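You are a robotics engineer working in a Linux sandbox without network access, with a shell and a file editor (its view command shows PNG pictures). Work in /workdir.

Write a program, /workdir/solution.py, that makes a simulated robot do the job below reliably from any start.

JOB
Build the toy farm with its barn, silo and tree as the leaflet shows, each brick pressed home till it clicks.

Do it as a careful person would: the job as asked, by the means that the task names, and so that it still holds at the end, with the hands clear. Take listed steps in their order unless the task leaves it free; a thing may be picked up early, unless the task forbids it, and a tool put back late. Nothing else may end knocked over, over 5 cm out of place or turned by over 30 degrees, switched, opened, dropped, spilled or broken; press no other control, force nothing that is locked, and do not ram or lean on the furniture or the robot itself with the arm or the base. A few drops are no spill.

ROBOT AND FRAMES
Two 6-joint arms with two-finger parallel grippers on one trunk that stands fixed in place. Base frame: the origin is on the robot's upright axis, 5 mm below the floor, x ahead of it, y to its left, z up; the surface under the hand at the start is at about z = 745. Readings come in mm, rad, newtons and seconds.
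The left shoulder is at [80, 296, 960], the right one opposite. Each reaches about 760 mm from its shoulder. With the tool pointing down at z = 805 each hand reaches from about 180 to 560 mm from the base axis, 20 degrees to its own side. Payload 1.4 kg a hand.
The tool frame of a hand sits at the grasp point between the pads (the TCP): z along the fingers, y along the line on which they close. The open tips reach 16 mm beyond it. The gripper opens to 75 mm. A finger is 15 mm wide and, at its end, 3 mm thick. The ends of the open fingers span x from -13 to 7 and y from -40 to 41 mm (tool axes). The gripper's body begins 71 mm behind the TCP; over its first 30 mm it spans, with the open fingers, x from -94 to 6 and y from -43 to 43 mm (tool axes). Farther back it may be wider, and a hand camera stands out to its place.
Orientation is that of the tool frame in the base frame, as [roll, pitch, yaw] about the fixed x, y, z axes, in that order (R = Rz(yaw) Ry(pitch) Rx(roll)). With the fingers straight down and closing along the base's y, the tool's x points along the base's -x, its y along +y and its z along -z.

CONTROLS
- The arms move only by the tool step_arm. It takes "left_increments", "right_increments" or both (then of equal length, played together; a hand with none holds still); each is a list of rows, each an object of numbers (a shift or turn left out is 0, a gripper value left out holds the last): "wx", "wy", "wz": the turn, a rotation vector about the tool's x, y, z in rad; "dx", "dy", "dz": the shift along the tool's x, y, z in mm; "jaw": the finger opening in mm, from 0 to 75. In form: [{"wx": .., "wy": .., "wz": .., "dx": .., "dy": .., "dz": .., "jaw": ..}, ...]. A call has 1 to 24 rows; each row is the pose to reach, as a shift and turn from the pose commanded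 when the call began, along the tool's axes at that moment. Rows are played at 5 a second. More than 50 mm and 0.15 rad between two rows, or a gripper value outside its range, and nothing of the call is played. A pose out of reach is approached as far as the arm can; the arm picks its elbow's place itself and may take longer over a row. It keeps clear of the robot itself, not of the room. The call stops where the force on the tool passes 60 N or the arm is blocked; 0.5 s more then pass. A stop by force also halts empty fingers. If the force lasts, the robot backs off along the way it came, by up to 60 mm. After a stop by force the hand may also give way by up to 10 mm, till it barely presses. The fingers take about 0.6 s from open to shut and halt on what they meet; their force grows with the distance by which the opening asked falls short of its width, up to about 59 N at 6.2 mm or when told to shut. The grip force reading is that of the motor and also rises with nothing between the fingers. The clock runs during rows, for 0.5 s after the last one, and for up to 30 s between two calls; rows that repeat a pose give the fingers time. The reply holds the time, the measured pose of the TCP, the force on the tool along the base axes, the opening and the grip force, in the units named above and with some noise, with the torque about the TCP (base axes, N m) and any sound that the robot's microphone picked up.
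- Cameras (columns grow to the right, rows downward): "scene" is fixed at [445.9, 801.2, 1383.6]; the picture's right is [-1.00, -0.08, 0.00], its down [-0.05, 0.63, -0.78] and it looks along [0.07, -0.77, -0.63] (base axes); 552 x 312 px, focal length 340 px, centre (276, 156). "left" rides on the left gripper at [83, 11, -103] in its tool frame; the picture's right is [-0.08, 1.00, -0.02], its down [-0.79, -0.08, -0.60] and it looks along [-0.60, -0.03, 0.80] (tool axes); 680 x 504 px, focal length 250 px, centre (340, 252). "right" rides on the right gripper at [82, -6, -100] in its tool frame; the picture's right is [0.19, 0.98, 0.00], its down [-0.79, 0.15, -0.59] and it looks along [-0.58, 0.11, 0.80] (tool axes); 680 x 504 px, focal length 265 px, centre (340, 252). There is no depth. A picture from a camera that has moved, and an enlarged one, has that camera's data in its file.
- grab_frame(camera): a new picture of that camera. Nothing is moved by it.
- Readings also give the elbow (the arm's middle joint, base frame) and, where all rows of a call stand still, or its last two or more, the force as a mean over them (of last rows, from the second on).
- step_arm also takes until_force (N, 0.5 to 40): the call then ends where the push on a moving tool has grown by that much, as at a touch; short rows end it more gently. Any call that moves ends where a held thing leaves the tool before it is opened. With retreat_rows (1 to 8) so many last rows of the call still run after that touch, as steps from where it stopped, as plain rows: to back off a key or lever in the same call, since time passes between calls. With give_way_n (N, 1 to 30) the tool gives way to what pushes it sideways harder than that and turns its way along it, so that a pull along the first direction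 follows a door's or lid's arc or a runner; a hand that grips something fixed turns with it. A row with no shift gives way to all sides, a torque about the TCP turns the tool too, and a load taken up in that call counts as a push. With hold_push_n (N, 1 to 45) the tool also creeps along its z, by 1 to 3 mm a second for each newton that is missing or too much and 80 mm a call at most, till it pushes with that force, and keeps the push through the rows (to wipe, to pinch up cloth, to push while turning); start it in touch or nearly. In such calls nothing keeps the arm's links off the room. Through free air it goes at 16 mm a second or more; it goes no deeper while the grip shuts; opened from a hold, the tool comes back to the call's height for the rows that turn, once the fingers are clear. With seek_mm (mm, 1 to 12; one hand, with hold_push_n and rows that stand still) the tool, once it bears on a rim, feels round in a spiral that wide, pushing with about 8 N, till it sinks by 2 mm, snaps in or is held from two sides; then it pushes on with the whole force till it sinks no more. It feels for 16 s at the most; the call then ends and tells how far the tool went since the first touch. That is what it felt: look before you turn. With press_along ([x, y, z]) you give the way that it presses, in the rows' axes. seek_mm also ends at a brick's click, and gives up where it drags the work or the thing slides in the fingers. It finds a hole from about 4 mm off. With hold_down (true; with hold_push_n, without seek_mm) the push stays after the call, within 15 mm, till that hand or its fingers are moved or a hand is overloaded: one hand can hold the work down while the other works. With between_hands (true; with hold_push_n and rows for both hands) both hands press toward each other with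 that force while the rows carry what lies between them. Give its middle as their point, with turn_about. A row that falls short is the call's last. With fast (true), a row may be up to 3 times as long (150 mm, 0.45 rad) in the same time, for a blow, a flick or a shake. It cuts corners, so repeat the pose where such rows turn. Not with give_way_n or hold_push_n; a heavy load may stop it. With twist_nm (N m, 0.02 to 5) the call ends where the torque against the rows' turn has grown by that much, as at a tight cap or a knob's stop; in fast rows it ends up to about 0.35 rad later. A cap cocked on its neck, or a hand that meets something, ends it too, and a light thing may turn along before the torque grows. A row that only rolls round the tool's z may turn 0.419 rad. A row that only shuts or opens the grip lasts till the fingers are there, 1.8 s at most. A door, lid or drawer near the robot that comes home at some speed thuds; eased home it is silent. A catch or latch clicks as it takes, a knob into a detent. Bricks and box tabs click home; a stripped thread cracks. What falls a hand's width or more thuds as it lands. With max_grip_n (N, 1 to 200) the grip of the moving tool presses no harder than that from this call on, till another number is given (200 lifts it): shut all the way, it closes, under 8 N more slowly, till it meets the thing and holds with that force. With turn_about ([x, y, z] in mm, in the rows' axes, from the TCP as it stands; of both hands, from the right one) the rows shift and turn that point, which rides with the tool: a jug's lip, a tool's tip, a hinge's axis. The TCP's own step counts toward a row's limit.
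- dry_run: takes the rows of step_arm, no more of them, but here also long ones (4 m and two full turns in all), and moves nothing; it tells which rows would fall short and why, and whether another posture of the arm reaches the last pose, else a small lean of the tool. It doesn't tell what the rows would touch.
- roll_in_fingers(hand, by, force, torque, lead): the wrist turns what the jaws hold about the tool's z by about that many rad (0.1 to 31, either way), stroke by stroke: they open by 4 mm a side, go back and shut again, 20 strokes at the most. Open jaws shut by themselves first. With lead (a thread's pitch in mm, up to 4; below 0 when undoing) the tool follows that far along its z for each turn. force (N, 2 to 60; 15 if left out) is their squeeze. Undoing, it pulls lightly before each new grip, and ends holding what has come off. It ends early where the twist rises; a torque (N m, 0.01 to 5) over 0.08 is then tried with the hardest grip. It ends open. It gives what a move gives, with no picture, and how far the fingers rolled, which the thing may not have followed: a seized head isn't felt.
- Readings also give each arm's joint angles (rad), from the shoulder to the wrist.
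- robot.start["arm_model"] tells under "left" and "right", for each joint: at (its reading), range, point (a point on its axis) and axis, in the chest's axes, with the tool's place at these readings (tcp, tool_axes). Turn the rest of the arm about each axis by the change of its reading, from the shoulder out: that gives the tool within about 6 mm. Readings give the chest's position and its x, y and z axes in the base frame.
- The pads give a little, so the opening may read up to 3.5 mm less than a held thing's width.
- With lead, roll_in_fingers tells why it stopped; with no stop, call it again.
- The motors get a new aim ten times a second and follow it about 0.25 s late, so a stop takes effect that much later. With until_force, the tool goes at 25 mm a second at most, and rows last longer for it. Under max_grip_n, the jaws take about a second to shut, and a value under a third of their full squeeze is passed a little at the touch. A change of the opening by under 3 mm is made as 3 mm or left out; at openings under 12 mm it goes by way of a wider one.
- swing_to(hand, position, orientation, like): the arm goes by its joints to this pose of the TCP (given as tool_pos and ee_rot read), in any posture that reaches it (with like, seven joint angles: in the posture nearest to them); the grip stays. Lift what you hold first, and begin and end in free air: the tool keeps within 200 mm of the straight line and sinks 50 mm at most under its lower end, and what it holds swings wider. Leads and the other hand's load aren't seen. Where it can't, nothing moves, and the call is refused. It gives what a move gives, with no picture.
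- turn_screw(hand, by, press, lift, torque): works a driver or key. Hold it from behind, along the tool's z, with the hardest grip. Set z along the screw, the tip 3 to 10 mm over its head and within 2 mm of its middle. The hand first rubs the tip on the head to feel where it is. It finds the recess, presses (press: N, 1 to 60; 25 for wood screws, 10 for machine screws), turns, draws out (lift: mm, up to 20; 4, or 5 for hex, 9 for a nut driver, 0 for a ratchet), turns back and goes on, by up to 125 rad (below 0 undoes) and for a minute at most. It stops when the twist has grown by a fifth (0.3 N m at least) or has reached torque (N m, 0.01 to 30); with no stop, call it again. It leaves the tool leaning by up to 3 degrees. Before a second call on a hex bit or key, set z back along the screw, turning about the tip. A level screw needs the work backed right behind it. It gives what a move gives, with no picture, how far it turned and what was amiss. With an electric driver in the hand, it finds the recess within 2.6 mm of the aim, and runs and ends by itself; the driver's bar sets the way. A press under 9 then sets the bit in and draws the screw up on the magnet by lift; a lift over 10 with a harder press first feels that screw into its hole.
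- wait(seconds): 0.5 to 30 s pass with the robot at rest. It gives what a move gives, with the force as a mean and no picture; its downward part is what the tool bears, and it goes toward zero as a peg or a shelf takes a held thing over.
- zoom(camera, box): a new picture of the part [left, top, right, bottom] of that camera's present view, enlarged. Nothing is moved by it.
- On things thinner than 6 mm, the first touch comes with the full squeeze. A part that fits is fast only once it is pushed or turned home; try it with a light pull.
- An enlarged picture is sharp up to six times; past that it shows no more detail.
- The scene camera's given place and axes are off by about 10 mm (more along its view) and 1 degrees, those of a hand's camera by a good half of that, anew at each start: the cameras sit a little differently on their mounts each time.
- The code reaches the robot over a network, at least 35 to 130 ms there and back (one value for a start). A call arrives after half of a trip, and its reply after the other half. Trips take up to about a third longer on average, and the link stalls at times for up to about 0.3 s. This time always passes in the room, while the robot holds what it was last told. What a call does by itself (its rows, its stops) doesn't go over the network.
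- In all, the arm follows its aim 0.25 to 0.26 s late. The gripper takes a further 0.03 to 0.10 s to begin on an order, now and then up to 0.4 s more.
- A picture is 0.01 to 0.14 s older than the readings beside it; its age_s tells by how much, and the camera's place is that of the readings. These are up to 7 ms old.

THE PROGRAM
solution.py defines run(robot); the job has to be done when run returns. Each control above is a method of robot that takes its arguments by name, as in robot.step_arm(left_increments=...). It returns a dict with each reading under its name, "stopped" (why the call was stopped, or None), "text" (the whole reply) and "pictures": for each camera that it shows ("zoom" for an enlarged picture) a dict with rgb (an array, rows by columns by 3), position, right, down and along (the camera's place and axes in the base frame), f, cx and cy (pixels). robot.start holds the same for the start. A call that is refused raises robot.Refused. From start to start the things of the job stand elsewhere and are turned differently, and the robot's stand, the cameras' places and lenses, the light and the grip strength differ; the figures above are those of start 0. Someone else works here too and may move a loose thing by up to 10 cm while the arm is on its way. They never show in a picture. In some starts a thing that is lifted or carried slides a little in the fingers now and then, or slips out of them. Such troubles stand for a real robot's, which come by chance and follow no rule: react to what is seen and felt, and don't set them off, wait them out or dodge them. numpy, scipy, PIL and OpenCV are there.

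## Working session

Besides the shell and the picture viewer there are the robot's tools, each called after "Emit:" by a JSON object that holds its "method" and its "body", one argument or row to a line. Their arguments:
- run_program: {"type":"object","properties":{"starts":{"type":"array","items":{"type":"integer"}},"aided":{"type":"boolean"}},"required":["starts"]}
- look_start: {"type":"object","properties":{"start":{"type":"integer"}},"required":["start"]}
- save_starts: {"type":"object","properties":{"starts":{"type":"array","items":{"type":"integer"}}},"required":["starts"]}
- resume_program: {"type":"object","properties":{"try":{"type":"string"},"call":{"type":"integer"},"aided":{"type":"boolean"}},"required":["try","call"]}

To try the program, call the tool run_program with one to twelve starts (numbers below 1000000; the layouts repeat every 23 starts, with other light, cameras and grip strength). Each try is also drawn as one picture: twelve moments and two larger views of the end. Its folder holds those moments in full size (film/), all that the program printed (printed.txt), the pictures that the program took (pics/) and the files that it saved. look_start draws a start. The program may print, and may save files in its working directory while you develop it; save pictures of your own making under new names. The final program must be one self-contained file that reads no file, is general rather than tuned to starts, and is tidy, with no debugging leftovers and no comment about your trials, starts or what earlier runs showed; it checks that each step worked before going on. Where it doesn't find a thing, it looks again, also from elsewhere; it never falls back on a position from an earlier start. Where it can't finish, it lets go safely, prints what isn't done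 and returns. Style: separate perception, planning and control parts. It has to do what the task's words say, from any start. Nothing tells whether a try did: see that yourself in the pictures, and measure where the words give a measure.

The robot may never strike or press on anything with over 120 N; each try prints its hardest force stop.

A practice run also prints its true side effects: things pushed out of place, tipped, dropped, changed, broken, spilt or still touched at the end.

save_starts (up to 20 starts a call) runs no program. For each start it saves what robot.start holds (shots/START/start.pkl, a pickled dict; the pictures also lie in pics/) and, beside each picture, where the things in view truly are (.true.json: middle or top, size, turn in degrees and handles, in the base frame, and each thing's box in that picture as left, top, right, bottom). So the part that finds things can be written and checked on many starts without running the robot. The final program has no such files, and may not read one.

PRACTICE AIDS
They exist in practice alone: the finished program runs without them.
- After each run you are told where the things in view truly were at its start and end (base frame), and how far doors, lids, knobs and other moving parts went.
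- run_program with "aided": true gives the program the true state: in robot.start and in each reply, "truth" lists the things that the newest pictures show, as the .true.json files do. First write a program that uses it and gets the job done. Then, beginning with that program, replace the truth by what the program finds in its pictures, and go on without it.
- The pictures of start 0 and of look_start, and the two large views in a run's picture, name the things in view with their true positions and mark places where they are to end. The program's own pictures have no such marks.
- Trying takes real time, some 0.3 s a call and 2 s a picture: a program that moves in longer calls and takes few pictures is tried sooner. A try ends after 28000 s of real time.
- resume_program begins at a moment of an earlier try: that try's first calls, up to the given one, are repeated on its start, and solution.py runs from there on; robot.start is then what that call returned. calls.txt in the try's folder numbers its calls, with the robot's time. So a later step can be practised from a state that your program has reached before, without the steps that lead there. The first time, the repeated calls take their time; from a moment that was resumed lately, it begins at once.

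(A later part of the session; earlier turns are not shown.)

```bash
cd /workdir && cat src/20_pieces.py src/35_find.py
```

```text
# ======================================================================================
# The pieces and the leaflet's design
# ======================================================================================

PITCH = 16.0
BRICK_HEIGHT = 19.2
PLATE_HEIGHT = 6.4
SIDE_PLAY = 0.25
UNDER_PLAY = 0.25
SLOPE_LIP = 7.2
STUD_HEIGHT = 4.2
STUD_RADIUS = 4.6
STUD_BORE = 2.9


class Shape:
    """A piece's form. Its frame lies in the middle of the underside, with z up."""

    def __init__(self, columns, rows, height, form="box"):
        self.columns, self.rows, self.height, self.form = columns, rows, height, form
        self.half = np.array([columns, rows]) * PITCH / 2 - SIDE_PLAY
        self.radius = self.half[0] if form == "round" else norm(self.half)
        self.period = 2 * np.pi if form == "slope" else np.pi / 2 if columns == rows else np.pi
        studded = {"tile": 0, "slope": 1}.get(form, columns)
        self.top = height + STUD_HEIGHT * bool(studded)
        self.studs = np.array([[(i - (columns - 1) / 2) * PITCH, (j - (rows - 1) / 2) * PITCH, self.top]
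                               for i in range(studded) for j in range(rows)]).reshape(-1, 3)
        x, y = self.half
        if form == "round":
            rim = direction(np.arange(16) * np.pi / 8) * x
            self.corners, self.lines = np.vstack([rim + UP * UNDER_PLAY, rim + UP * height]), []
            return
        profile = [(-x, UNDER_PLAY), (x, UNDER_PLAY), (x, height), (-x, height)]
        if form == "slope":
            profile[2:3] = [(x, SLOPE_LIP), (0, height)]
        ends = [np.array([[a, side, b] for a, b in profile]) for side in (-y, y)]
        self.corners = np.vstack(ends)
        self.lines = list(zip(*ends)) + [line for end in ends for line in zip(end, np.roll(end, 1, 0))]

    @property
    def outline(self):
        """Points whose hull holds the piece with its studs."""
        rims = self.studs[:, None] + STUD_RADIUS * direction(np.arange(8) * np.pi / 4)
        return np.vstack([self.corners, rims.reshape(-1, 3)])

    @property
    def skin(self):
        """Points spread over the piece's body."""
        corners = self.corners[::len(self.corners) // 32 + 1]
        return np.unique((corners[:, None] * 2 + corners).reshape(-1, 3) / 3, axis=0)


BASE = Shape(10, 8, PLATE_HEIGHT)
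WALL = Shape(2, 3, BRICK_HEIGHT)
SQUARE = Shape(2, 2, BRICK_HEIGHT)
BEAM = Shape(4, 2, BRICK_HEIGHT)
LOFT = Shape(6, 3, PLATE_HEIGHT)
SLOPE = Shape(2, 3, BRICK_HEIGHT, "slope")
TILE = Shape(2, 3, PLATE_HEIGHT, "tile")
ROUND = Shape(2, 2, BRICK_HEIGHT, "round")

SHAPES = {
    "red brick": WALL, "yellow brick": SQUARE, "white plate": LOFT, "grey slope": SLOPE,
    "white tile": TILE, "blue round": ROUND, "white round": ROUND, "grey round": ROUND,
    "brown round": ROUND, "green beam": BEAM, "green brick": SQUARE,
}


class Step:
    """One piece of the leaflet: its first column and row of studs, and its level in plate heights."""

    def __init__(self, number, kind, column, row, level, yaw=0.0):
        self.number, self.kind, self.shape = number, kind, SHAPES[kind]
        self.seat = flat_pose((column + (self.shape.columns - BASE.columns) / 2) * PITCH,
                              (row + (self.shape.rows - BASE.rows) / 2) * PITCH,
                              level * PLATE_HEIGHT, yaw)

    def __str__(self):
        return f"{self.kind} of step {self.number}"


# Columns run to the right and rows upward in the leaflet's view from above.
DESIGN = [
    Step(2, "red brick", 0, 4, 1), Step(2, "yellow brick", 2, 5, 1), Step(2, "red brick", 4, 4, 1),
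    Step(3, "red brick", 0, 4, 4), Step(3, "red brick", 4, 4, 4),
    Step(4, "white plate", 0, 4, 7),
    Step(5, "grey slope", 0, 4, 8, np.pi), Step(5, "red brick", 2, 4, 8), Step(5, "grey slope", 4, 4, 8),
    Step(6, "grey slope", 1, 4, 11, np.pi), Step(6, "grey slope", 3, 4, 11),
    Step(7, "white tile", 2, 4, 14),
    Step(8, "blue round", 8, 5, 1), Step(8, "white round", 8, 5, 4),
    Step(9, "blue round", 8, 5, 7), Step(9, "white round", 8, 5, 10), Step(9, "grey round", 8, 5, 13),
    Step(10, "brown round", 7, 0, 1), Step(10, "green beam", 6, 0, 4), Step(10, "green brick", 7, 0, 7),
]


class Model:
    """Upright pieces that are joined: the solids they fill and the edges they show."""

    def __init__(self, parts):
        self.parts = parts
        self.prisms, self.drums, edges = [], [], []
        for shape, seat in parts:
            if shape.form == "round":
                self.drums.append([*seat[:3, 3], shape.radius, shape.height])
                edges += [self._circle(seat[:3, 3] + UP * z, shape.radius, 48, 0) for z in (UNDER_PLAY, shape.height)]
            else:
                planes = ConvexHull(apply(seat, shape.corners)).equations
                self.prisms.append(np.unique(planes.round(5), axis=0))
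                edges += [self._line(*apply(seat, line)) for line in shape.lines]
        self.cylinders = np.reshape(self.drums, (-1, 5))
        self.studs = np.vstack([apply(seat, shape.studs) for shape, seat in parts])
        self.studs = self.studs[self.distance(self.studs) > 0]
        for stud in self.studs:
            edges += [self._circle(stud, STUD_RADIUS, 16, -1), self._circle(stud, STUD_BORE, 12, 1)]
        self.edges = np.vstack(edges)
        pegs = [[x, y, z - STUD_HEIGHT, STUD_RADIUS, STUD_HEIGHT] for x, y, z in self.studs]
        self.cylinders = np.reshape(self.drums + pegs, (-1, 5))
        corners = np.vstack([apply(seat, shape.outline) for shape, seat in parts])
        self.low, self.high = corners.min(0), corners.max(0)

    # An edge sample is a point, a tangent and a sign: +1 where a stud's top gets brighter
    # outward, -1 where it gets darker, and 0 on the edges of a body.
    @staticmethod
    def _circle(centre, radius, count, sign):
        angles = (np.arange(count) + 0.5) * 2 * np.pi / count
        return np.c_[centre + radius * direction(angles), direction(angles + np.pi / 2), np.full(count, sign)]

    @staticmethod
    def _line(start, end):
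        count = int(np.clip(norm(end - start) / 2, 2, 30))
        points = start + np.outer((np.arange(count) + 0.5) / count, end - start)
        return np.c_[points, np.tile(unit(end - start), (count, 1)), np.zeros(count)]

    def distance(self, points):
        """Roughly how far points are from the solids; below 0 inside."""
        x, y, z, radius, height = self.cylinders.T
        beside = np.hypot(points[:, :1] - x, points[:, 1:2] - y) - radius
        nearest = np.maximum(beside, np.abs(points[:, 2:] - z - height / 2) - height / 2).min(1, initial=np.inf)
        for planes in self.prisms:
            nearest = np.minimum(nearest, (points @ planes[:, :3].T + planes[:, 3]).max(1))
        return nearest

    def hides(self, points, eye, studs=True, slack=0.12):
        """Which points cannot be seen from the eye."""
        rays = eye - points
        hidden = np.zeros(len(points), bool)
        for planes in self.prisms:
            rate = rays @ planes[:, :3].T + 1e-9
            cross = -(points @ planes[:, :3].T + planes[:, 3] + slack) / rate
            hidden |= np.where(rate < 0, cross, 0).max(1).clip(0) < np.where(rate > 0, cross, 1).min(1)
        flat = (rays[:, :2] ** 2).sum(1) + 1e-9
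        for x, y, z, radius, height in self.cylinders if studs else self.drums:
            near = np.flatnonzero(~hidden & (points[:, 2] < z + height - slack))
            away, ray = points[near] - [x, y, z], rays[near]
            middle = -(away[:, :2] * ray[:, :2]).sum(1) / flat[near]
            span = middle ** 2 - ((away[:, :2] ** 2).sum(1) - (radius - slack) ** 2) / flat[near]
            half = np.sqrt(span.clip(0))
            low, high = (slack - away[:, 2]) / ray[:, 2], (height - slack - away[:, 2]) / ray[:, 2]
            enter = np.maximum(middle - half, np.minimum(low, high)).clip(0)
            hidden[near] = enter < np.minimum(middle + half, np.maximum(low, high))
        return hidden

    def edges_seen(self, eye):
        edges = [self.edges]
        for x, y, z, radius, height in self.drums:
            away = eye[:2] - [x, y]
            if norm(away) > radius:
                for side in (-1, 1):
                    angle = np.arctan2(away[1], away[0]) + side * np.arccos(radius / norm(away))
                    foot = np.array([x, y, z]) + radius * direction(angle)
                    edges.append(self._line(foot, foot + UP * height))
        edges = np.vstack(edges)
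        return edges[~self.hides(edges[:, :3], eye)]


MODELS = {shape: Model([(shape, pose())]) for shape in {BASE, *SHAPES.values()}}


# ======================================================================================
# Perception: finding the pieces and the base plate
# ======================================================================================

ON_TABLE = np.array([20, 20, 0.7, 0.2 * DEG, 0.2 * DEG, 0.5])
NEAR_TABLE = np.array([20, 20, 5, 0.1 * DEG, 0.1 * DEG, 0.5])
FREE = np.array([20, 20, 20, 0.1, 0.1, 0.5])
FIXED = 0.03 * DEG
SMALL_TURNS = np.array([0, -4, 4]) * DEG
MAP_GRAIN = 0.5


def level_map(view, level):
    """The picture laid out flat at a height: the image, where it is valid, and its corner's place."""
    height, width = view.clear.shape
    border = np.array(list(itertools.product(np.linspace(0, width, 5), np.linspace(0, height, 5))))
    reach = 1.9 * (view.eye[2] - level)
    outline = view.on_level(border, level)[:, :2].clip(view.eye[:2] - reach, view.eye[:2] + reach)
    corner = outline.min(0)
    size = tuple((np.ptp(outline, axis=0) / MAP_GRAIN).astype(int) + 40)
    lens = np.array([[view.focal, 0, view.centre[0]], [0, view.focal, view.centre[1]], [0, 0, 1]])
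    warp = lens @ (inverse(view.camera) @ flat_pose(*corner, level))[:3, [0, 1, 3]] * [MAP_GRAIN, MAP_GRAIN, 1]
    flags = cv2.INTER_LINEAR | cv2.WARP_INVERSE_MAP
    image = cv2.warpPerspective(view.image, warp, size, flags=flags, borderMode=cv2.BORDER_REPLICATE)
    return image, cv2.warpPerspective(view.clear, warp, size, flags=flags), corner


def find_studs(view, level, least=0.3):
    """The pixels of the bright rings that the tops of studs at about this height make."""
    image, valid, corner = level_map(view, level)
    brightness = cv2.GaussianBlur(np.log(cv2.transform(image, np.ones((1, 3))) + 40), (0, 0), 0.6)
    down, across = np.gradient(brightness)
    scale = valid / (np.hypot(down, across) + 0.012)
    y, x = np.mgrid[-13:14, -13:14] * MAP_GRAIN
    r = np.hypot(x, y) + 1e-6
    ring = np.exp(-4 * (r - STUD_BORE) ** 2) / STUD_BORE - np.exp(-4 * (r - STUD_RADIUS) ** 2) / STUD_RADIUS
    ring /= np.abs(ring).sum()
    match = cv2.filter2D(across * scale, -1, ring * x / r) + cv2.filter2D(down * scale, -1, ring * y / r)
    rows, columns = np.nonzero((match > least) & (match == cv2.dilate(match, np.ones((21, 21)))))
    return view.project(np.c_[np.c_[columns, rows] * MAP_GRAIN + corner, np.full(len(rows), level)])


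def stud_groups(points, pitches):
    """Splits studs into square lattices, the largest first: members, their cells, and the lattice's yaw."""
    apart = points[None, :, :2] - points[:, None, :2]
    linked = (norm(apart) > pitches[0]) & (norm(apart) < pitches[1])
    angles = np.arctan2(apart[..., 1], apart[..., 0])
    votes = (np.exp(4j * angles) * linked).sum(1)
    groups, free = [], np.ones(len(points), bool)
    for seed in np.argsort(-np.abs(votes)):
        if not free[seed]:
            continue
        yaw = np.angle(votes[seed] + votes[linked[seed]].sum()) / 4
        cells, queue, free[seed] = {seed: np.zeros(2)}, [seed], False
        for stud in queue:
            for other in np.flatnonzero(linked[stud] & free & (np.abs(wrap(angles[stud] - yaw, np.pi / 2)) < 0.2)):
                cells[other], free[other] = cells[stud] + direction(angles[stud, other] - yaw)[:2].round(), False
                queue.append(other)
        if len(queue) > 1:
            groups.append((queue, np.array(list(cells.values()))))
    return sorted(groups, key=lambda group: -len(group[0]))


def lattice_frame(cells, points):
    """The level frame in which the points lie at their cells."""
    planned, seen = (cells * PITCH) @ [1, 1j], points[:, :2] @ [1, 1j]
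    yaw = np.angle(((seen - seen.mean()) * np.conj(planned - planned.mean())).sum())
    origin = seen.mean() - planned.mean() * np.exp(1j * yaw)
    return flat_pose(origin.real, origin.imag, points[0, 2], yaw)


def lattice_places(shape, cells, least):
    """Every pose in a lattice's frame that puts studs of the shape on at least so many of the cells."""
    for yaw in np.arange(0, shape.period - 0.1, np.pi / 2):
        studs = apply(flat_pose(0, 0, 0, yaw), shape.studs)[:, :2] / PITCH
        span = np.ptp(studs, axis=0).round()
        for first in itertools.product(*(np.arange(cells[:, k].min() - span[k], cells[:, k].max() + 1) for k in (0, 1))):
            count = ((cells >= first) & (cells <= first + span)).all(1).sum()
            if count >= least:
                yield count, flat_pose(*(first - studs.min(0)) * PITCH, -shape.top, yaw)


def colours_of(view, shape, place):
    """The colour of a piece's top, that of its sides, and that of the table around it."""
    around = direction(np.arange(48) * np.pi / 24)
    rim = around / (1 if shape.form == "round" else np.abs(around).max(1)[:, None]) * np.r_[shape.half, 0]
    top = rim * 0.9 + UP * shape.height
    if len(shape.studs):
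        top = (shape.studs[:, None] + around * (STUD_RADIUS + STUD_BORE) / 2).reshape(-1, 3)
    sides = rim + UP * (SLOPE_LIP if shape.form == "slope" else shape.height) * 0.6
    sides = sides[~MODELS[shape].hides(sides, apply(inverse(place), view.eye))]
    table = apply(place, np.vstack([around * (shape.radius + gap) for gap in (12, 20, 28)]))
    table = table[view.sees(table)] if view.sees(table).any() else table
    return [view.colour_at(points) for points in (apply(place, top), apply(place, sides if len(sides) else top), table)]


def tile_places(view, table):
    """Pale patches of a tile's size."""
    image, valid, corner = level_map(view, table + TILE.height)
    blue = cv2.GaussianBlur(np.log(image[::2, ::2, 2] + 10), (0, 0), 0.7)
    pale = blue - cv2.morphologyEx(blue, cv2.MORPH_OPEN, np.ones((45, 45)))
    mask = (pale > 0.2) & (pale > 0.6 * cv2.dilate(pale, np.ones((15, 15)))) & (valid[::2, ::2] > 0)
    mask = cv2.morphologyEx(mask.astype(np.uint8), cv2.MORPH_OPEN, np.ones((5, 5)))
    for patch in cv2.findContours(mask, cv2.RETR_LIST, cv2.CHAIN_APPROX_SIMPLE)[0]:
        middle, size, angle = cv2.minAreaRect(patch)
        size = np.array(size) * 2 * MAP_GRAIN
        if np.abs(np.sort(size) + 1 - 2 * TILE.half).max() < 7:
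            yaw = angle * DEG + (size[0] > size[1]) * np.pi / 2
            yield flat_pose(*(np.array(middle) * 2 * MAP_GRAIN + corner), table, yaw)


def convincing(shape, fit):
    return fit.outline > (0.68 if shape is TILE else 0.5) and fit.studs > 0.33


def in_full_view(view, shape, place):
    """Whether a piece is seen from steeply enough and with room around it, so that its form is certain."""
    away = view.eye - place[:3, 3]
    grown = shape.corners + 4 * np.sign(shape.corners) * [1, 1, 0]
    return norm(away[:2]) + shape.radius < 1.75 * away[2] and view.sees(apply(place, grown)).all()


def find_shapes(view, table):
    """The pieces that stand upright on the table, by their form alone."""
    pixels = find_studs(view, table + WALL.top)
    found = []
    for members, cells in stud_groups(view.on_level(pixels, table + WALL.top), (13.2, 18.5)):
        tries = []
        for shape in (WALL, SQUARE, BEAM, LOFT, SLOPE, ROUND):
            least = max(2, len(shape.studs) / 2, 0.74 * len(cells))
            if least > len(shape.studs):
                continue
            lattice = lattice_frame(cells, view.on_level(pixels[members], table + shape.top))
            for _, seat in lattice_places(shape, cells, least):
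                edges = edges_from(view, MODELS[shape], lattice @ seat)
                place, _ = slide_to_edges(view, edges, lattice @ seat, 0.5)
                tries.append((rate(view, edges, place).score, shape, edges, place))
        tries = sorted(tries, key=lambda entry: -entry[0])[:4]
        found += [(shape, fit_edges(view, edges, place, ON_TABLE)) for _, shape, edges, place in tries]
    found += [(TILE, refit(view, MODELS[TILE], place, ON_TABLE, 4, depths=(0,))) for place in tile_places(view, table)]
    kept = []
    for shape, fit in sorted(found, key=lambda entry: (entry[0] is TILE, -entry[1].score)):
        if convincing(shape, fit) and all(norm(fit.place[:2, 3] - other.place[:2, 3]) > shape.half.min() + rival.half.min() - 4
                                          for rival, other in kept):
            kept.append((shape, fit))
    return kept


def refit(view, model, place, spread, reach, turns=SMALL_TURNS, depths=(0, -3, 3, -6, 6), shown=None):
    """Finds a model again within `reach` mm of where it is expected, turned or nearer by about one of the choices.

    `shown` tells which points are not hidden by other things.
    """
    def edges_at(where):
        edges = edges_from(view, model, where)
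        return edges[shown(apply(where, edges[:, :3]))] if shown else edges

    sight, first = unit(place[:3, 3] - view.eye), edges_at(place)
    tries = [slide_to_edges(view, first, shifted(place, sight * depth) @ flat_pose(0, 0, 0, turn), reach)
             for turn, depth in itertools.product(turns, depths)]
    start = max(tries, key=lambda result: result[1])[0]
    rough = fit_edges(view, first, start, spread, (1.5, 1.2, 1.0), expected=place)
    return fit_edges(view, edges_at(rough.place), rough.place, spread, (0.9, 0.7, 0.5), expected=place)


def between_pads(shape, in_hand):
    """The nearest pose in the grip frame in which a piece lies flat against both pads."""
    up, across = unit(in_hand[:3, 2] * [1, 0, 1]), np.array([0, 1, 0])
    level = np.stack([np.cross(across, up), across, up], 1)
    yaw = yaw_of(level.T @ in_hand[:3, :3])
    yaw -= wrap(yaw, np.pi / 2) * (shape is not ROUND)
    return pose(level @ rotation(UP * yaw), in_hand[:3, 3] * [1, 0, 1])


def find_held(view, shape, grip, opening, in_hand, hidden):
    """The piece in the fingers, which may have slid or tipped in them. `hidden` tells what other things hide."""
    def shown(points):
        x, y, z = apply(inverse(grip), points).T
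        at_pads = (np.abs(y) > opening / 2 - 1) & (x < FINGER_FRONT + 1.5) & (x > z - 8) & (z < 1.5)
        return ~at_pads & ~hidden(points)

    def fit_near(guess, tilt, reach, depths=(0,)):
        spread = [3, 3, 3, tilt, tilt, 0.2 if shape is ROUND else FIXED]
        turns = SMALL_TURNS if shape is ROUND else (0,)
        return refit(view, MODELS[shape], grip @ between_pads(shape, guess), spread, reach, turns, depths, shown)

    fit = fit_near(in_hand, FIXED, 4, (0, -3, 3))
    tipped = [fit_near(inverse(grip) @ fit.place, 0.1, 0.5)]
    if fit.score < 0.55:
        tipped += [fit_near(pose(rotation([0, pitch, 0])) @ in_hand, 0.1, 12, (0, -5, 5, 10))
                   for pitch in np.arange(-24, 25, 8) * DEG]
    best = max(tipped, key=lambda option: option.score)
    if best.score > fit.score + (0.01 if lean_of(inverse(fit.place) @ best.place) > 1.8 * DEG else 0.08):
        SHOW('  slid in hand', fit.score, best.score, TW(inverse(fit.place) @ best.place))  #DBG
        fit = fit_near(inverse(grip) @ best.place, FIXED, 0.5)
    return fit


def on_right_studs(view, model, fit):
    """Studs look alike, so a fit can be whole pitches off. This steps it to where most of the model agrees."""
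    edges, place = edges_from(view, model, fit.place), fit.place
    for _ in range(8):
        options = [place @ flat_pose(x * PITCH, y * PITCH, 0) for x, y in itertools.product((0, -1, 1), repeat=2)]
        place = max(options, key=lambda option: (view.agreement(*view.trace(edges, option)) - 0.3).sum())
        if place is options[0]:
            break
    if norm(place[:3, 3] - fit.place[:3, 3]) < 1:
        return fit
    SHOW('  base stepped', TW(inverse(fit.place) @ place))  #DBG
    return fit_edges(view, edges_from(view, model, place), place, FREE, (0.9, 0.6, 0.5))


def find_base(view, model, guess):
    """The base plate with what is built on it, or None. The guess gives its level and settles ties."""
    level = guess[2, 3] + BASE.top
    pixels = find_studs(view, level, 0.36)
    best = None
    for members, cells in stud_groups(view.on_level(pixels, level), (13.8, 18.2))[:2]:
        if len(cells) < 6 or best:
            break
        start = lattice_frame(cells, view.on_level(pixels[members], level))
        spots = np.c_[cells * PITCH, np.zeros(len(cells))]

        def misfit(twist):
            missed = view.project(apply(start @ twist_pose(twist), spots)) - pixels[members]
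            return np.r_[missed.ravel(), twist / [50, 50, 15, 0.02, 0.02, 1]]

        lattice = start @ twist_pose(least_squares(misfit, np.zeros(6), loss="soft_l1", x_scale=FREE).x)
        eye = apply(inverse(lattice), view.eye)
        rays = apply(inverse(lattice), view.on_level(pixels, level)) - eye
        cells = (eye - rays * eye[2] / rays[:, 2:])[:, :2] / PITCH
        cells = cells[norm(cells - cells.round()) < 0.1].round()
        if len(cells) < 6:
            continue
        places = sorted(lattice_places(BASE, cells, 0.7 * len(cells)), key=lambda entry: -entry[0])
        tries = []
        for count, seat in places:
            for yaw in (0, np.pi) * int(count >= places[0][0] - 1):
                place = lattice @ seat @ flat_pose(0, 0, 0, yaw)
                studs = BASE.studs[view.sees(apply(place, BASE.studs))]
                missing = (~model.hides(studs, apply(inverse(place), view.eye), studs=False)).sum() - count
                same_way = abs(wrap(yaw_of(place) - yaw_of(guess))) < np.pi / 2
                favour = same_way * (0.5 + (norm(place[:2, 3] - guess[:2, 3]) < 8))
                tries.append((count - 0.5 * max(missing, 0) + 2 * favour, favour, place))
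        tries = sorted(tries, key=lambda entry: -entry[0])[:4]
        fits = []
        for merit, favour, place in tries:
            if merit > tries[0][0] - 4 and (favour or len(model.parts) > 1):
                edges = edges_from(view, model, place)
                fits.append((rate(view, edges, place).score + 0.02 * favour, edges, place))
        if fits:
            fit = fit_edges(view, *max(fits, key=lambda entry: entry[0])[1:], FREE, (0.9, 0.6, 0.5))
            fit = on_right_studs(view, model, fit)
            best = fit if fit.studs > 0.45 and fit.outline > 0.35 and fit.share > 0.5 else None
    return best
```

```bash
cd /workdir && cat src/10_geometry.py src/25_robot.py src/30_vision.py
```

```text
"""Builds the brick farm (barn, silo and tree) on its base plate.

Parts of this file: geometry, the pieces and the leaflet's design, perception, control,
planning, and the job that ties them together. Lengths are in mm and angles in rad.
"""
import itertools
from dataclasses import dataclass

import cv2
import numpy as np
from scipy.optimize import least_squares
from scipy.spatial import ConvexHull
from scipy.spatial.transform import Rotation

# ======================================================================================
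# Geometry
# ======================================================================================

DEG = np.pi / 180
UP = np.array([0.0, 0.0, 1.0])


def rotation(vector):
    return cv2.Rodrigues(np.asarray(vector, float))[0]


def rotation_vector(matrix):
    return Rotation.from_matrix(matrix[:3, :3]).as_rotvec()


def pose(turn=None, shift=(0, 0, 0)):
    frame = np.tile(np.eye(4), np.shape(shift)[:-1] + (1, 1))
    if turn is not None:
        frame[..., :3, :3] = turn[..., :3, :3]
    frame[..., :3, 3] = shift
    return frame


def flat_pose(x, y, z, yaw=0.0):
    return pose(rotation(UP * yaw), (x, y, z))


def twist_pose(twist):
    """The pose for six numbers: a shift, then a rotation vector."""
    return pose(rotation(twist[3:]), twist[:3])


def pose_twist(frame):
    return np.r_[frame[:3, 3], rotation_vector(frame)]


def pose_gap(frame, goal):
    """The shift and the rotation vector, in base axes, that take a frame to a goal."""
    return np.r_[goal[:3, 3] - frame[:3, 3], rotation_vector(goal[:3, :3] @ frame[:3, :3].T)]


def about_same(frame, other):
    gap = pose_gap(frame, other)
    return norm(gap[:2]) < 14 and abs(gap[5]) < 7 * DEG


def inverse(frame):
    return pose(frame[:3, :3].T, -frame[:3, :3].T @ frame[:3, 3])


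def apply(frame, points):
    return np.asarray(points) @ frame[:3, :3].T + frame[:3, 3]


def shifted(frame, shift):
    return pose(frame, frame[..., :3, 3] + shift)


def raised(frame, height):
    return shifted(frame, UP * height)


def yaw_of(frame):
    return np.arctan2(frame[1, 0] - frame[0, 1], frame[0, 0] + frame[1, 1])


def lean_of(frame):
    return np.arccos(np.clip(frame[2, 2], -1, 1))


def wrap(angle, period=2 * np.pi):
    return (angle + period / 2) % period - period / 2


def norm(vectors):
    return np.linalg.norm(vectors, axis=-1)


def unit(vectors):
    return vectors / (norm(vectors)[..., None] + 1e-12)


def direction(angle):
    """Level unit vectors at the given angles from the x axis."""
    return np.stack([np.cos(angle), np.sin(angle), np.zeros_like(angle)], -1)


# ======================================================================================
# The robot's hands and arms
# ======================================================================================

# The grip frame has the tool's axes and lies midway between the ends of the fingers.
TIP_REACH = 16.0
TO_TOOL = pose(None, -UP * TIP_REACH)
FINGER_FRONT = 5.5
FINGER_SPLAY = 0.024
# Along a finger: the distance from its end, its width along -x, and its thickness.
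FINGER_PROFILE = np.array([[0, 11.1, 2.8], [15, 26.1, 5.2], [25, 33.1, 6.6], [35, 43, 13], [50, 58, 23], [65, 95, 36]])


def finger_sections(opening, side):
    """The four corners of each cross-section of one finger, in the grip frame."""
    return np.array([[[FINGER_FRONT - a * width, side * (opening / 2 + FINGER_SPLAY * back + b * thickness), -back]
                      for a, b in ((0, 0), (0, 1), (1, 1), (1, 0))]
                     for back, width, thickness in FINGER_PROFILE])


def hand_points(opening, mount):
    """Points all over the fingers, the gripper's body and the camera, in the grip frame."""
    shares = np.linspace(0, 1, 4, endpoint=False)[:, None, None, None]
    points = [list(itertools.product(np.linspace(-94, 8, 6), np.linspace(-45, 45, 5), (-85, -130, -190)))]
    for side in (-1, 1):
        sections = finger_sections(opening, side)
        sections = np.hstack([sections] + [a * sections[:, :2] + (1 - a) * sections[:, :1:-1] for a in (1 / 3, 2 / 3)])
        points.append((sections[:-1] + shares * np.diff(sections, axis=0)).reshape(-1, 3))
    points.append(apply(mount, list(itertools.product((-18, 0, 18), (-18, 0, 18), (0, -16, -32)))))
    return np.vstack(points)


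def hand_pose(point, heading, tilt=0.0):
    """The grip frame at a point, its camera looking along the heading and its fingers tilted that way."""
    return pose(rotation(UP * heading) @ rotation([0, -tilt, 0]) @ np.diag([-1, 1, -1]), point)


JOINTS = [0, 1, 3, 4, 5, 6]
UPRIGHT = np.array([0, 0, 1, 1, 1, 0]) * np.pi / 2
LINKS_BEFORE = np.triu(np.ones((3, 6)), 2)


class Linkage:
    """An arm's geometry: a turning foot, three links in one plane, and a wrist that leans and rolls."""

    def __init__(self, start, side):
        model = start["arm_model"][side]
        angles, self.limits, points, axes = (np.array(model[key])[JOINTS] for key in ("at", "range", "point", "axis"))
        frame = pose(np.array(start["chest axes"]).T, start["chest position"])
        for joint, change in enumerate(UPRIGHT - angles):
            turn = rotation(unit(axes[joint]) * change)
            frame = frame @ pose(turn, points[joint] - turn @ points[joint])
            points[joint], axes[joint] = apply(frame, points[joint]), frame[:3, :3] @ axes[joint]
        self.senses = np.sign(axes.sum(1))
        self.foot = points[0]
        wrist = points[4] = [points[5, 0], self.foot[1], points[4, 2]]
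        # Within the arm's plane a place is a complex number: outward, and upward.
        in_plane = (points[1:5] - self.foot) @ [1, 0, 1j]
        self.shoulder, self.links = in_plane[0], np.diff(in_plane)
        grip = frame @ pose(np.array(model["tool_axes"]).T, model["tcp"]) @ pose(None, UP * TIP_REACH)
        self.hand = twist_pose(pose_twist(shifted(grip, -np.array(wrist))))

    def forward(self, angles):
        """The grip frame for joint angles, or for each row of them."""
        change = np.reshape(angles - UPRIGHT, (-1, 6)) * self.senses
        pitch = np.cumsum(change[:, 1:4], 1)
        wrist = (self.shoulder + np.exp(-1j * pitch) @ self.links)[:, None]
        turn = Rotation.from_rotvec(UP * change[:, :1]) * Rotation.from_euler("YXZ", np.c_[pitch[:, 2], change[:, 4:]])
        frames = pose(turn.as_matrix(), self.foot + direction(change[:, 0]) * wrist.real + UP * wrist.imag)
        return (frames @ self.hand).reshape(np.shape(angles)[:-1] + (4, 4))

    def backward(self, grips):
        """Joint angles for grip frames, and about how many mm each has to spare; below 0 it is out of reach."""
        frames = np.reshape(grips, (-1, 4, 4)) @ inverse(self.hand)
        away = frames[:, :3, 3] - self.foot
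        bearing = np.arctan2(away[:, 1], away[:, 0])
        turn = Rotation.from_rotvec(-UP * bearing[:, None]).as_matrix() @ frames[:, :3, :3]
        pitch = np.arctan2(turn[:, 0, 2], turn[:, 2, 2])
        lean, roll = -np.arcsin(turn[:, 1, 2].clip(-1, 1)), np.arctan2(turn[:, 1, 0], turn[:, 1, 1])
        span = norm(away[:, :2]) + 1j * away[:, 2] - self.shoulder - self.links[2] * np.exp(-1j * pitch)
        upper, fore = np.abs(self.links[:2])
        stretch = upper + fore - abs(span)
        span *= np.minimum(1, (upper + fore - 3) / abs(span))
        rise = np.arccos(((upper ** 2 + abs(span) ** 2 - fore ** 2) / (2 * upper * abs(span))).clip(-1, 1))
        elbow = upper * np.exp(1j * (np.angle(span) + rise))
        first, second = np.angle(self.links[0] / elbow), np.angle(self.links[1] / (span - elbow))
        angles = UPRIGHT + self.senses * np.c_[bearing, first, second - first, pitch - second, lean, roll]
        angles, spare = self.within_limits(angles), np.minimum(stretch, self.leeway(angles))
        return angles.reshape(np.shape(grips)[:-2] + (6,)), spare.reshape(np.shape(grips)[:-2])

    def leeway(self, angles):
        """About how many mm the hand can move before a joint meets its limit."""
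        return 120 * np.minimum(angles - self.limits[:, 0], self.limits[:, 1] - angles).min(-1)

    def within_limits(self, angles):
        return np.clip(angles, self.limits[:, 0] + 0.01, self.limits[:, 1] - 0.01)

    def loads(self, angles):
        """How hard the arm's own weight turns each joint, about 1 at full stretch."""
        change = (angles - UPRIGHT) * self.senses
        moments = (np.exp(-1j * np.cumsum(change[..., 1:4], -1)) * self.links).real * [2.2, 1.5, 1.8]
        loads = np.zeros(np.shape(angles))
        loads[..., 1:4] = moments @ np.tril(np.ones((3, 3))) / [500, 400, 100]
        loads[..., 4] = -np.sin(change[..., 4])
        return loads * self.senses

    def levers(self, angles, point=None):
        """How each joint shifts a point, by default the grip frame's, and turns it: a column per rad, in base axes."""
        change = (angles - UPRIGHT) * self.senses
        pitch = np.cumsum(change[..., 1:4], -1)
        outward, across = direction(change[..., :1]), direction(change[..., :1] + np.pi / 2)

        def in_space(places):
            return places.real[..., None] * outward + places.imag[..., None] * UP

        joints = self.foot + in_space(self.shoulder * (np.arange(6) > 0) + (np.exp(-1j * pitch) * self.links) @ LINKS_BEFORE)
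        ahead, lean = np.exp(-1j * pitch[..., 2:]), change[..., 4, None, None]
        axes = [UP + 0 * across, across, across, across, in_space(ahead), in_space(1j * ahead) * np.cos(lean) - across * np.sin(lean)]
        axes = np.concatenate(axes, -2) * self.senses[:, None]
        point = self.forward(angles)[..., None, :3, 3] if point is None else point
        return np.concatenate([np.cross(axes, point - joints), axes], -1).swapaxes(-1, -2)


# ======================================================================================
# Perception: pictures, and fitting models to their edges
# ======================================================================================


def sample(image, pixels, smooth=cv2.INTER_LINEAR):
    """An image's values at an array of pixel positions; 0 outside of it."""
    flat = pixels.reshape(-1, 2)
    grid = np.resize(flat, (len(flat) // 512 + 1, 512, 2)).astype(np.float32)
    values = cv2.remap(image, grid, None, smooth).reshape(-1, *image.shape[2:])
    return values[:len(flat)].reshape(pixels.shape[:-1] + image.shape[2:])


class View:
    """A picture with its camera's pose, its gradients, and the part that the hand leaves clear."""

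    def __init__(self, picture, camera):
        self.camera, self.focal = camera, picture["f"]
        self.centre = np.array([picture["cx"], picture["cy"]]) - 0.5
        self.image = cv2.GaussianBlur(picture["rgb"].astype(np.float32), (0, 0), 0.8)
        self.across = cv2.Scharr(self.image, -1, 1, 0, scale=1 / 32)
        self.down = cv2.Scharr(self.image, -1, 0, 1, scale=1 / 32)
        self.clear = np.zeros(self.image.shape[:2], np.uint8)
        self.clear[3:-3, 3:-3] = 1

        def total(channels):
            return cv2.transform(channels, np.ones((1, 3)))

        xx, yy, xy = total(self.across ** 2), total(self.down ** 2), total(self.across * self.down)
        grain = np.sqrt(np.percentile((xx + yy)[::4, ::4], 30))
        floor = (0.3 + grain + 0.002 * cv2.blur(total(self.image), (9, 9))) ** 2
        # Two channels for the direction of an edge (at twice its angle), two for the way it gets brighter.
        strength = xx + yy + floor
        root = np.sqrt(2.4 * strength)
        self.field = cv2.merge([(xx - yy) / strength, 2 * xy / strength,
                                total(self.across) / root, total(self.down) / root])

    @property
    def eye(self):
        return self.camera[:3, 3]

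    def project(self, points):
        local = apply(inverse(self.camera), points)
        return local[..., :2] / np.maximum(local[..., 2:], 1.0) * self.focal + self.centre

    def on_level(self, pixels, level):
        rays = np.c_[(pixels - self.centre) / self.focal, np.ones(len(pixels))] @ self.camera[:3, :3].T
        return self.eye + rays * ((level - self.eye[2]) / np.minimum(rays[:, 2:], -0.2))

    def pixels_per_mm(self, point):
        return self.focal / max(apply(inverse(self.camera), point)[2], 30.0)

    def sees(self, points):
        return sample(self.clear, self.project(points), cv2.INTER_NEAREST) > 0

    def cover(self, corners, margin=1.5):
        """Leaves out what lies behind a convex body."""
        outline = cv2.convexHull(self.project(corners).clip(-8000, 8000).round().astype(np.int32))
        cv2.fillConvexPoly(self.clear, outline, 0)
        cv2.polylines(self.clear, [outline], True, 0, max(3, round(2 * margin * self.focal / 140)))

    def cover_hand(self, grip, opening):
        for side in (-1, 1):
            sections = apply(grip, finger_sections(opening, side))
            for lower, upper in zip(sections, sections[1:]):
                self.cover(np.vstack([lower, upper]))
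        self.cover(apply(grip, list(itertools.product((-94, 8), (-60, 60), (-62, -130)))))

    def colour_at(self, points):
        return np.median(sample(self.image, self.project(points)), 0)

    def trace(self, edges, place):
        """Those edge samples that are in view, with their pixels and their normals in the picture."""
        edges = edges[self.sees(apply(place, edges[:, :3]))]
        pixels = self.project(apply(place, edges[:, :3]))
        along = unit(self.project(apply(place, edges[:, :3] + 0.1 * edges[:, 3:6])) - pixels)
        return edges, pixels, np.c_[-along[:, 1], along[:, 0]]

    def agreement(self, edges, pixels, normals, field=None):
        """For each sample, from -1 to 1, how well the picture shows such an edge at the pixels."""
        x, y, sign = normals[:, 0], normals[:, 1], edges[:, 6]
        plain = sign == 0
        wanted = np.c_[(x * x - y * y) * plain, 2 * x * y * plain, x * sign, y * sign].astype(np.float32)
        return np.einsum("...ij,ij->...i", sample(self.field if field is None else field, pixels), wanted)

    def edge_offsets(self, edges, pixels, normals, reach):
        """How far along its normal each sample's edge lies, and whether there is one."""
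        steps = np.linspace(-reach, reach, int(np.clip(2 * reach, 4, 14)) * 2 + 1)
        line = pixels[:, None] + normals[:, None] * steps[:, None]
        aside = np.c_[normals[:, 1], -normals[:, 0]][:, None]
        slope = sum(sample(gradient, line + k * aside, cv2.INTER_CUBIC) * normals[:, axis, None, None]
                    for axis, gradient in enumerate((self.across, self.down)) for k in (-1, 1))
        sign = edges[:, 6:]
        response = np.where(sign == 0, norm(slope), (slope.sum(2) * sign).clip(0) * 0.7) / 2
        before, middle, after = response[:, :-2], response[:, 1:-1], response[:, 2:]
        peaks = (middle > before) & (middle >= after)
        merit = peaks * np.sqrt(middle) * np.exp(-(steps[1:-1] / reach) ** 2)
        best = np.arange(len(edges)), merit.argmax(1)
        fine = (before - after)[best] / np.minimum(2 * (before + after - 2 * middle)[best], -1e-6)
        weight = peaks[best] * middle[best] ** 2 / (middle[best] ** 2 + 2.0)
        return steps[1:-1][best[1]] + fine.clip(-1, 1) * (steps[1] - steps[0]), weight


@dataclass
class Fit:
    """A model's pose in a view, how well its outline and studs agree, and the share of it in view."""
    place: np.ndarray
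    outline: float = 0.0
    studs: float = 0.0
    share: float = 0.0

    @property
    def score(self):
        return (self.outline + self.studs) / 2


def edges_from(view, model, place):
    return model.edges_seen(apply(inverse(place), view.eye))


def rate(view, edges, place):
    seen, pixels, normals = view.trace(edges, place)
    if len(seen) < 12:
        return Fit(place)
    agreement, plain = view.agreement(seen, pixels, normals), seen[:, 6] == 0
    outline, studs = (agreement[part].mean() if part.sum() > 5 else agreement.mean() for part in (plain, ~plain))
    return Fit(place, outline, studs, len(seen) / len(edges))


def slide_to_edges(view, edges, place, reach):
    """Shifts a model across the picture, by up to `reach` mm, to where it agrees best."""
    edges, pixels, normals = view.trace(edges[::len(edges) // 500 * 2 + 1], place)
    if len(edges) < 12:
        return place, 0.0
    scale = view.pixels_per_mm(apply(place, edges[:, :3].mean(0)))
    stride = max(1.0, 0.4 * scale)
    count = int(reach * scale / stride) + 1
    shifts = np.mgrid[-count:count + 1, -count:count + 1].reshape(2, -1).T * stride
    field = view.field if stride < 1.5 else cv2.GaussianBlur(view.field, (0, 0), stride / 2)
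    merit = view.agreement(edges, pixels + shifts[:, None], normals, field).mean(1)
    return shifted(place, view.camera[:3, :2] @ shifts[merit.argmax()] / scale), merit.max()


def fit_edges(view, edges, place, spread, reaches=(1.5, 1.0, 0.7, 0.5), expected=None):
    """Moves a model onto the picture's edges. `spread` is how far its pose may be from the expected one."""
    expected = place if expected is None else expected
    for reach in reaches:
        seen, pixels, normals = view.trace(edges, place)
        if len(seen) < 12:
            return Fit(place)
        points = seen[:, :3]
        scale = view.pixels_per_mm(apply(place, points.mean(0)))
        window = max(reach * scale, 1.0 + 1.5 * reach)
        offsets, weight = view.edge_offsets(seen, pixels, normals, window)
        nudges = np.diag([0.01] * 3 + [1e-4] * 3)
        slopes = np.stack([((view.project(apply(place @ twist_pose(nudge), points)) - pixels) * normals).sum(1)
                           / nudge.sum() for nudge in nudges], 1)
        noise = 0.4 + 0.08 * scale
        firmness = np.diag(1 / np.asarray(spread, float) ** 2)
        pull = -firmness @ pose_twist(inverse(expected) @ place)
        change = np.zeros(6)
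        for tolerance in (window, window / 2, window / 3, window / 4):
            trust = weight / (1 + ((offsets - slopes @ change) / tolerance) ** 2) ** 2 / noise ** 2
            change = np.linalg.solve(slopes.T * trust @ slopes + firmness, slopes.T * trust @ offsets + pull)
        place = place @ twist_pose(change)
    return rate(view, edges, place)


def finger_edges(opening):
    """The outline of the finger ends as the hand's camera sees it."""
    lines = []
    for side in (-1, 1):
        tip, low, high = finger_sections(opening, side)[:3]
        lines += [(tip[1], low[1]), (low[1], high[1]), (tip[0], tip[1]), (tip[0], tip[3]),
                  (tip[3], low[3]), (low[3], high[3])]
    shares = np.linspace(0.1, 0.9, 9)[:, None]
    return np.vstack([np.c_[a + shares * (b - a), np.tile(unit(b - a), (9, 1)), np.zeros(9)] for a, b in lines])


def find_fingers(view, opening):
    """The grip frame in a view whose camera pose is given in the tool's frame."""
    edges, nominal = finger_edges(opening), pose(None, UP * TIP_REACH)
    sight = unit(nominal[:3, 3] - view.eye)
    tries = [slide_to_edges(view, edges, shifted(nominal, sight * depth), 16) for depth in range(-18, 19, 3)]
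    start = max(tries, key=lambda result: result[1])[0]
    return fit_edges(view, edges, start, [20] * 3 + [0.4 * DEG] * 3, expected=nominal)
```

```bash
cd /workdir && cat src/40_calibration.py dev/sum.py dev/tr.sh dev/ed.py; cat dev/t9.py | head -60
```

```text
# ======================================================================================
# Perception: where the hands truly are
# ======================================================================================

# What an arm's readings miss, a row each: the pose of its foot, the zeros of its joints,
# their backlash, their sag, and the pose of the hand. First as expected, then its spread.
USUAL_ERRORS = np.array([[0, 0, 0, 0, -14, 0], [0, 3, -3, 0, 0, 0], [2.1, 0.5, 0, 0, 0.7, 0.5],
                         [0, 6, 5, 8, 11, 0], [0] * 6]) / 1000
ERROR_SPREAD = np.array([[15, 10, 4, 0.006, 0.008, 0], [0.012, 0.009, 0.009, 0.05, 0.05, 0.05], [0.0006] * 6,
                         [0, 0.004, 0.006, 0.006, 0.006, 0], [1, 1, 1.5, 0.007, 0.007, 0.01]])
# The foot's error shows as turns of the joints, which grow no larger than this as the arm stretches.
LARGEST_FOOT_TURN = 0.15
# However the hand is turned, in this posture its TCP lies within a few mm of where it is read.
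MID_REACH, MID_REACH_SPREAD = np.array([0, 0.45, 1.65, 1.0, 1.55, 0]), 3.0
USUAL_TABLE = 745.0
# How sure a sighting is of a thing's place, of its lean and of its heading.
PLATE_NOISE = np.array([0.6] * 3 + [0.003] * 4)
PIECE_NOISE = np.array([np.inf, np.inf, 1.5] + [np.inf] * 4)


class Calibration:
    """Turns an arm's joint readings into the true grip frame, and back."""

    def __init__(self, linkage):
        self.linkage, self.errors = linkage, USUAL_ERRORS.copy()

    def true_angles(self, angles, errors=None):
        """How far the joints are really turned at some readings, apart from backlash."""
        foot, zeros, _, sag, _ = self.errors if errors is None else errors
        turns = np.linalg.inv(self.linkage.levers(angles, self.linkage.foot)) @ foot
        angles = angles + zeros + turns / np.maximum(1, np.abs(turns).max(-1, keepdims=True) / LARGEST_FOOT_TURN)
        return angles + sag * self.linkage.loads(angles)

    def grip(self, angles, slack=0.0, errors=None):
        """`slack` tells for each joint, from -1 to 1, which way it last turned."""
        _, _, backlash, _, hand = self.errors if errors is None else errors
        return self.linkage.forward(self.true_angles(angles, errors) - backlash * slack) @ twist_pose(hand)

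    def reach(self, grips):
        """Rough readings for grip frames, and about how many mm of reach each has to spare."""
        true, spare = self.linkage.backward(grips @ inverse(twist_pose(self.errors[4])))
        angles = true - self.errors[1]
        return angles, np.minimum(spare, self.linkage.leeway(angles))

    def angles(self, grips, present=None, slack=None):
        """The readings for grip frames. From present readings, backlash is taken up too."""
        _, zeros, backlash, _, _ = self.errors
        angles = rough = self.reach(grips)[0]
        for _ in range(8):
            angles = angles + rough + zeros - self.true_angles(angles)
        if present is not None:
            wanted = ((angles - present + backlash * slack) / 0.001).clip(-1, 1) ** 3
            angles = angles + backlash * (slack * (1 - np.abs(wanted)) + wanted)
        return angles

    def levers(self, angles):
        """How the true grip frame moves for each joint: a column of shift and turn per rad, in base axes."""
        here, *moved = self.grip(angles + 1e-5 * np.eye(7, 6, -1))
        return np.array([pose_gap(here, grip) for grip in moved]).T / 1e-5


class Surveyor:
    """Learns the arms' errors from sightings of things that lie level on the table.

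    A stay is a time during which the base plate is not moved, so that all its sightings must agree.
    """

    def __init__(self, calibrations):
        self.calibrations, self.base = calibrations, flat_pose(0, 0, USUAL_TABLE, -np.pi / 2)
        self.start_afresh()

    def start_afresh(self):
        self.sightings, self.cost, self.stay = [], 0.0, 0
        self.plate_at_rest = self.surprised = False
        self._adopt(np.zeros(len(self.calibrations) * ERROR_SPREAD.size))

    def plate_may_have_moved(self, by=0.0):
        self.plate_at_rest, self.base = False, shifted(self.base, by)

    def add_plate(self, arm, seen):
        """Takes in the plate's pose as seen from an arm's grip frame. Tells whether it could be believed."""
        if not (self.plate_at_rest and self._add(arm, seen, self.stay, PLATE_NOISE)):
            self.surprised |= self.plate_at_rest
            if not any(self._add(arm, seen, self.stay + 1, doubt * PLATE_NOISE) for doubt in (1, 3)):
                return False
            self.stay, self.plate_at_rest = self.stay + 1, True
        place = arm.grip @ seen
        self.base = flat_pose(*place[:2, 3], self.base[2, 3], yaw_of(place))
        return True

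    def add_piece(self, arm, seen):
        self._add(arm, seen, 0, PIECE_NOISE)

    @staticmethod
    def _errors(deviations):
        return USUAL_ERRORS + ERROR_SPREAD * deviations.reshape(-1, *ERROR_SPREAD.shape)

    def _adopt(self, deviations):
        self.deviations = deviations
        for calibration, errors in zip(self.calibrations, self._errors(deviations)):
            calibration.errors = errors

    def _add(self, arm, seen, stay, noise):
        """Fits the errors to all sightings and a new one, and keeps it unless it disagrees with them."""
        sightings = self.sightings + [(arm.calibration, arm.angles - arm.flex, arm.slack, seen, stay, noise)]
        owners, angles, slacks, seens, stays, noises = map(np.array, zip(*sightings))
        together = stays[:, None] == stays

        def compare(deviations):
            places, oddities = seens.copy(), [deviations]
            for calibration, errors in zip(self.calibrations, self._errors(deviations)):
                own = owners == calibration
                grips = calibration.grip(np.vstack([MID_REACH, angles[own]]), np.vstack([np.zeros(6), slacks[own]]), errors)
                places[own] = grips[1:] @ seens[own]
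                oddities.append(((grips[0] - calibration.linkage.forward(MID_REACH)) @ TO_TOOL)[:3, 3] / MID_REACH_SPREAD)
            found = np.c_[places[:, :3, 3], places[:, :2, 2], places[:, :2, 0]]
            agreed = together @ found / together.sum(1)[:, None]
            agreed[:, 2:5] = np.average(found[:, 2], weights=noises[:, 2] ** -2), 0, 0
            return np.concatenate([*(found - agreed) / noises, *oddities]), agreed[0, 2]

        fit = least_squares(lambda deviations: compare(deviations)[0], self.deviations, method="lm", ftol=1e-3)
        if stay: SHOW('  sighting', 2 * (fit.cost - self.cost), stay)  #DBG
        if fit.cost > self.cost + 15:
            return False
        self.sightings, self.cost = sightings, fit.cost
        self.base = raised(self.base, compare(fit.x)[1] - self.base[2, 3])
        self._adopt(fit.x)
        return True


"""sum.py GLOB: one short line of events per run"""
import sys,glob,re
for d in sorted(glob.glob('/workdir/runs/'+sys.argv[1])):
    out=[];cur='';n=0
    for l in open(d+'/trace.txt'):
        m=re.match(r'\[(\d+) (\d+)s\]\s+(.*)',l)
        if not m: continue
        c,t=m[1],m[3]
        if t.startswith('PLACE'): out.append(' ')
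        elif t.startswith('touch'):
            z=float(t[t.index('[')+1:].split(',')[2]); out.append('x' if z>=3.95 else '')
        elif t.startswith('press '): out.append(re.search(r' (\d+) \[',t)[1])
        elif t.startswith('TIP PRESS'): out.append(f'T{c}:')
        elif t.startswith('tip press'): out[-1]=out[-1].split(':')[0]+':'+t.split()[2]
        elif t.startswith('DRAG'): out.append('d')
        elif t.startswith('PUT'): out.append('p')
        elif t.startswith('SHIFT'): out.append('S')
        elif t.startswith('slid'): out.append(f'<slid {c}>')
        elif t.startswith(('SETBACK','DROPPED','CALIBRATE','SURPLUS','Traceback','RIGHT','FALLEN','CHECK')): out.append(f'<{c} {t.replace("SETBACK the ","")[:60]}>')
    print(d.split('/')[-1],m[2]+'s',''.join(out)[:int(sys.argv[2]) if sys.argv[2:] else 700])
#!/bin/bash
# tr.sh RUN FROM TO [all]: trace lines between calls
awk -v a=$2 -v b=$3 '{c=substr($1,2)+0; if(c>=a&&c<=b)print}' /workdir/runs/$1/trace.txt | if [ -z "$4" ]; then grep -v "^\[[0-9 s]*\]     "; else cat; fi | sed 's/  */ /g; s/\[ /[/g; s/\. /  /g; s/  */ /g' | cut -c1-${W:-170}
def sub(f,a,b,n=1):
    f='/workdir/'+f; s=open(f).read(); assert a in s,(f,a); open(f,'w').write(s.replace(a,b) if n==0 else s.replace(a,b,n))
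def between(f,a,b,new):
    f='/workdir/'+f; s=open(f).read(); i=s.index(a); j=s.index(b,i) if b else len(s); open(f,'w').write(s[:i]+new+s[j:])
exec(open('dev/lib.py').read())
np.set_printoptions(precision=0)
def SHOW(*a): pass
def kind_of(n): return 'red brick' if 'red' in n else 'yellow brick' if 'yellow' in n else 'grey slope' if 'slope' in n else 'white tile' if 'tile' in n else 'white plate' if 'six' in n else n.split()[0]+' round'
class A:
    def __init__(s,st,side):
        s.side=side; s.linkage=Linkage(st,side); s.calibration=Calibration(s.linkage); s.angles=np.array(st[side+'_joint angles'])[JOINTS]; s.mount=inverse(s.linkage.forward(s.angles))@camT(st['pictures'][side])
    grip=property(lambda s:s.calibration.grip(s.angles))
def world(s):
    st=pickle.load(open(f'shots/{s}/start.pkl','rb')); arms=[A(st,x) for x in('left','right')]; sc=Scene([a.calibration for a in arms])
    for t in truth(s):
        z=t['foot_top_z'][0]
        if 'base' in t['name']: sc.base=flat_pose(*t['centre'][:2],z,wrap(t['yaw']*DEG+np.pi/2,np.pi)-np.pi/2); sc.surveyor.base=sc.base
        else: k=kind_of(t['name']); sc.pieces.append(Piece(k,flat_pose(*t['centre'][:2],z,(t['yaw']+90*(k in('red brick','white tile')))*DEG),[0]))
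    sc.mark_ground(); return sc,arms
if __name__=='__main__':
  for s in map(int,sys.argv[1:]):
    sc,arms=world(s); t0=time.time(); sh=plan_base_shift(sc,arms); way=pieces_in_way(sc,sh); print(s,'shift',sh,len(way),round(time.time()-t0,1),end=' | ')
    for p in way:
        r=plan_ferry(sc,p,takings(sc,arms,p),{},swept_by_base(sc,sh))
        if r: p.place=r[2]
        else: print('STUCK',end=' ')
    sc.base=shifted(sc.base,sh)
    for step in DESIGN:
        ps=[p for p in sc.pieces if p.kind==step.kind]; out=''
        for i in range(4):
            if not ps: out='-' if seatings(sc,arms,step) else 'NOSEAT'; break
            r=plan_fetch(sc,arms,seatings(sc,arms,step),ps)
            if r: out+=r[1].side[0].upper()+str(round(r[2].tilt/DEG)); sc.pieces.remove(r[0]); break
            for p in sorted(ps,key=lambda p:norm(p.middle-sc.base[:3,3])):
                r=plan_ferry(sc,p,takings(sc,arms,p),{k:v[0] for k,v in seatings(sc,arms,step).items()},swept_by_base(sc,0))
                if r: p.place=r[2]; out+=r[0].side[0]+str(round(r[1].tilt/DEG)); break
            else: out+=f'DRAG{min(norm((p.middle-a.linkage.foot)[:2]) for a in arms):.0f}'; sc.pieces.remove(p); break
        print(out,end=' ',flush=True); sc.set_built(sc.built+[step])
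    print('|',round(time.time()-t0))
```

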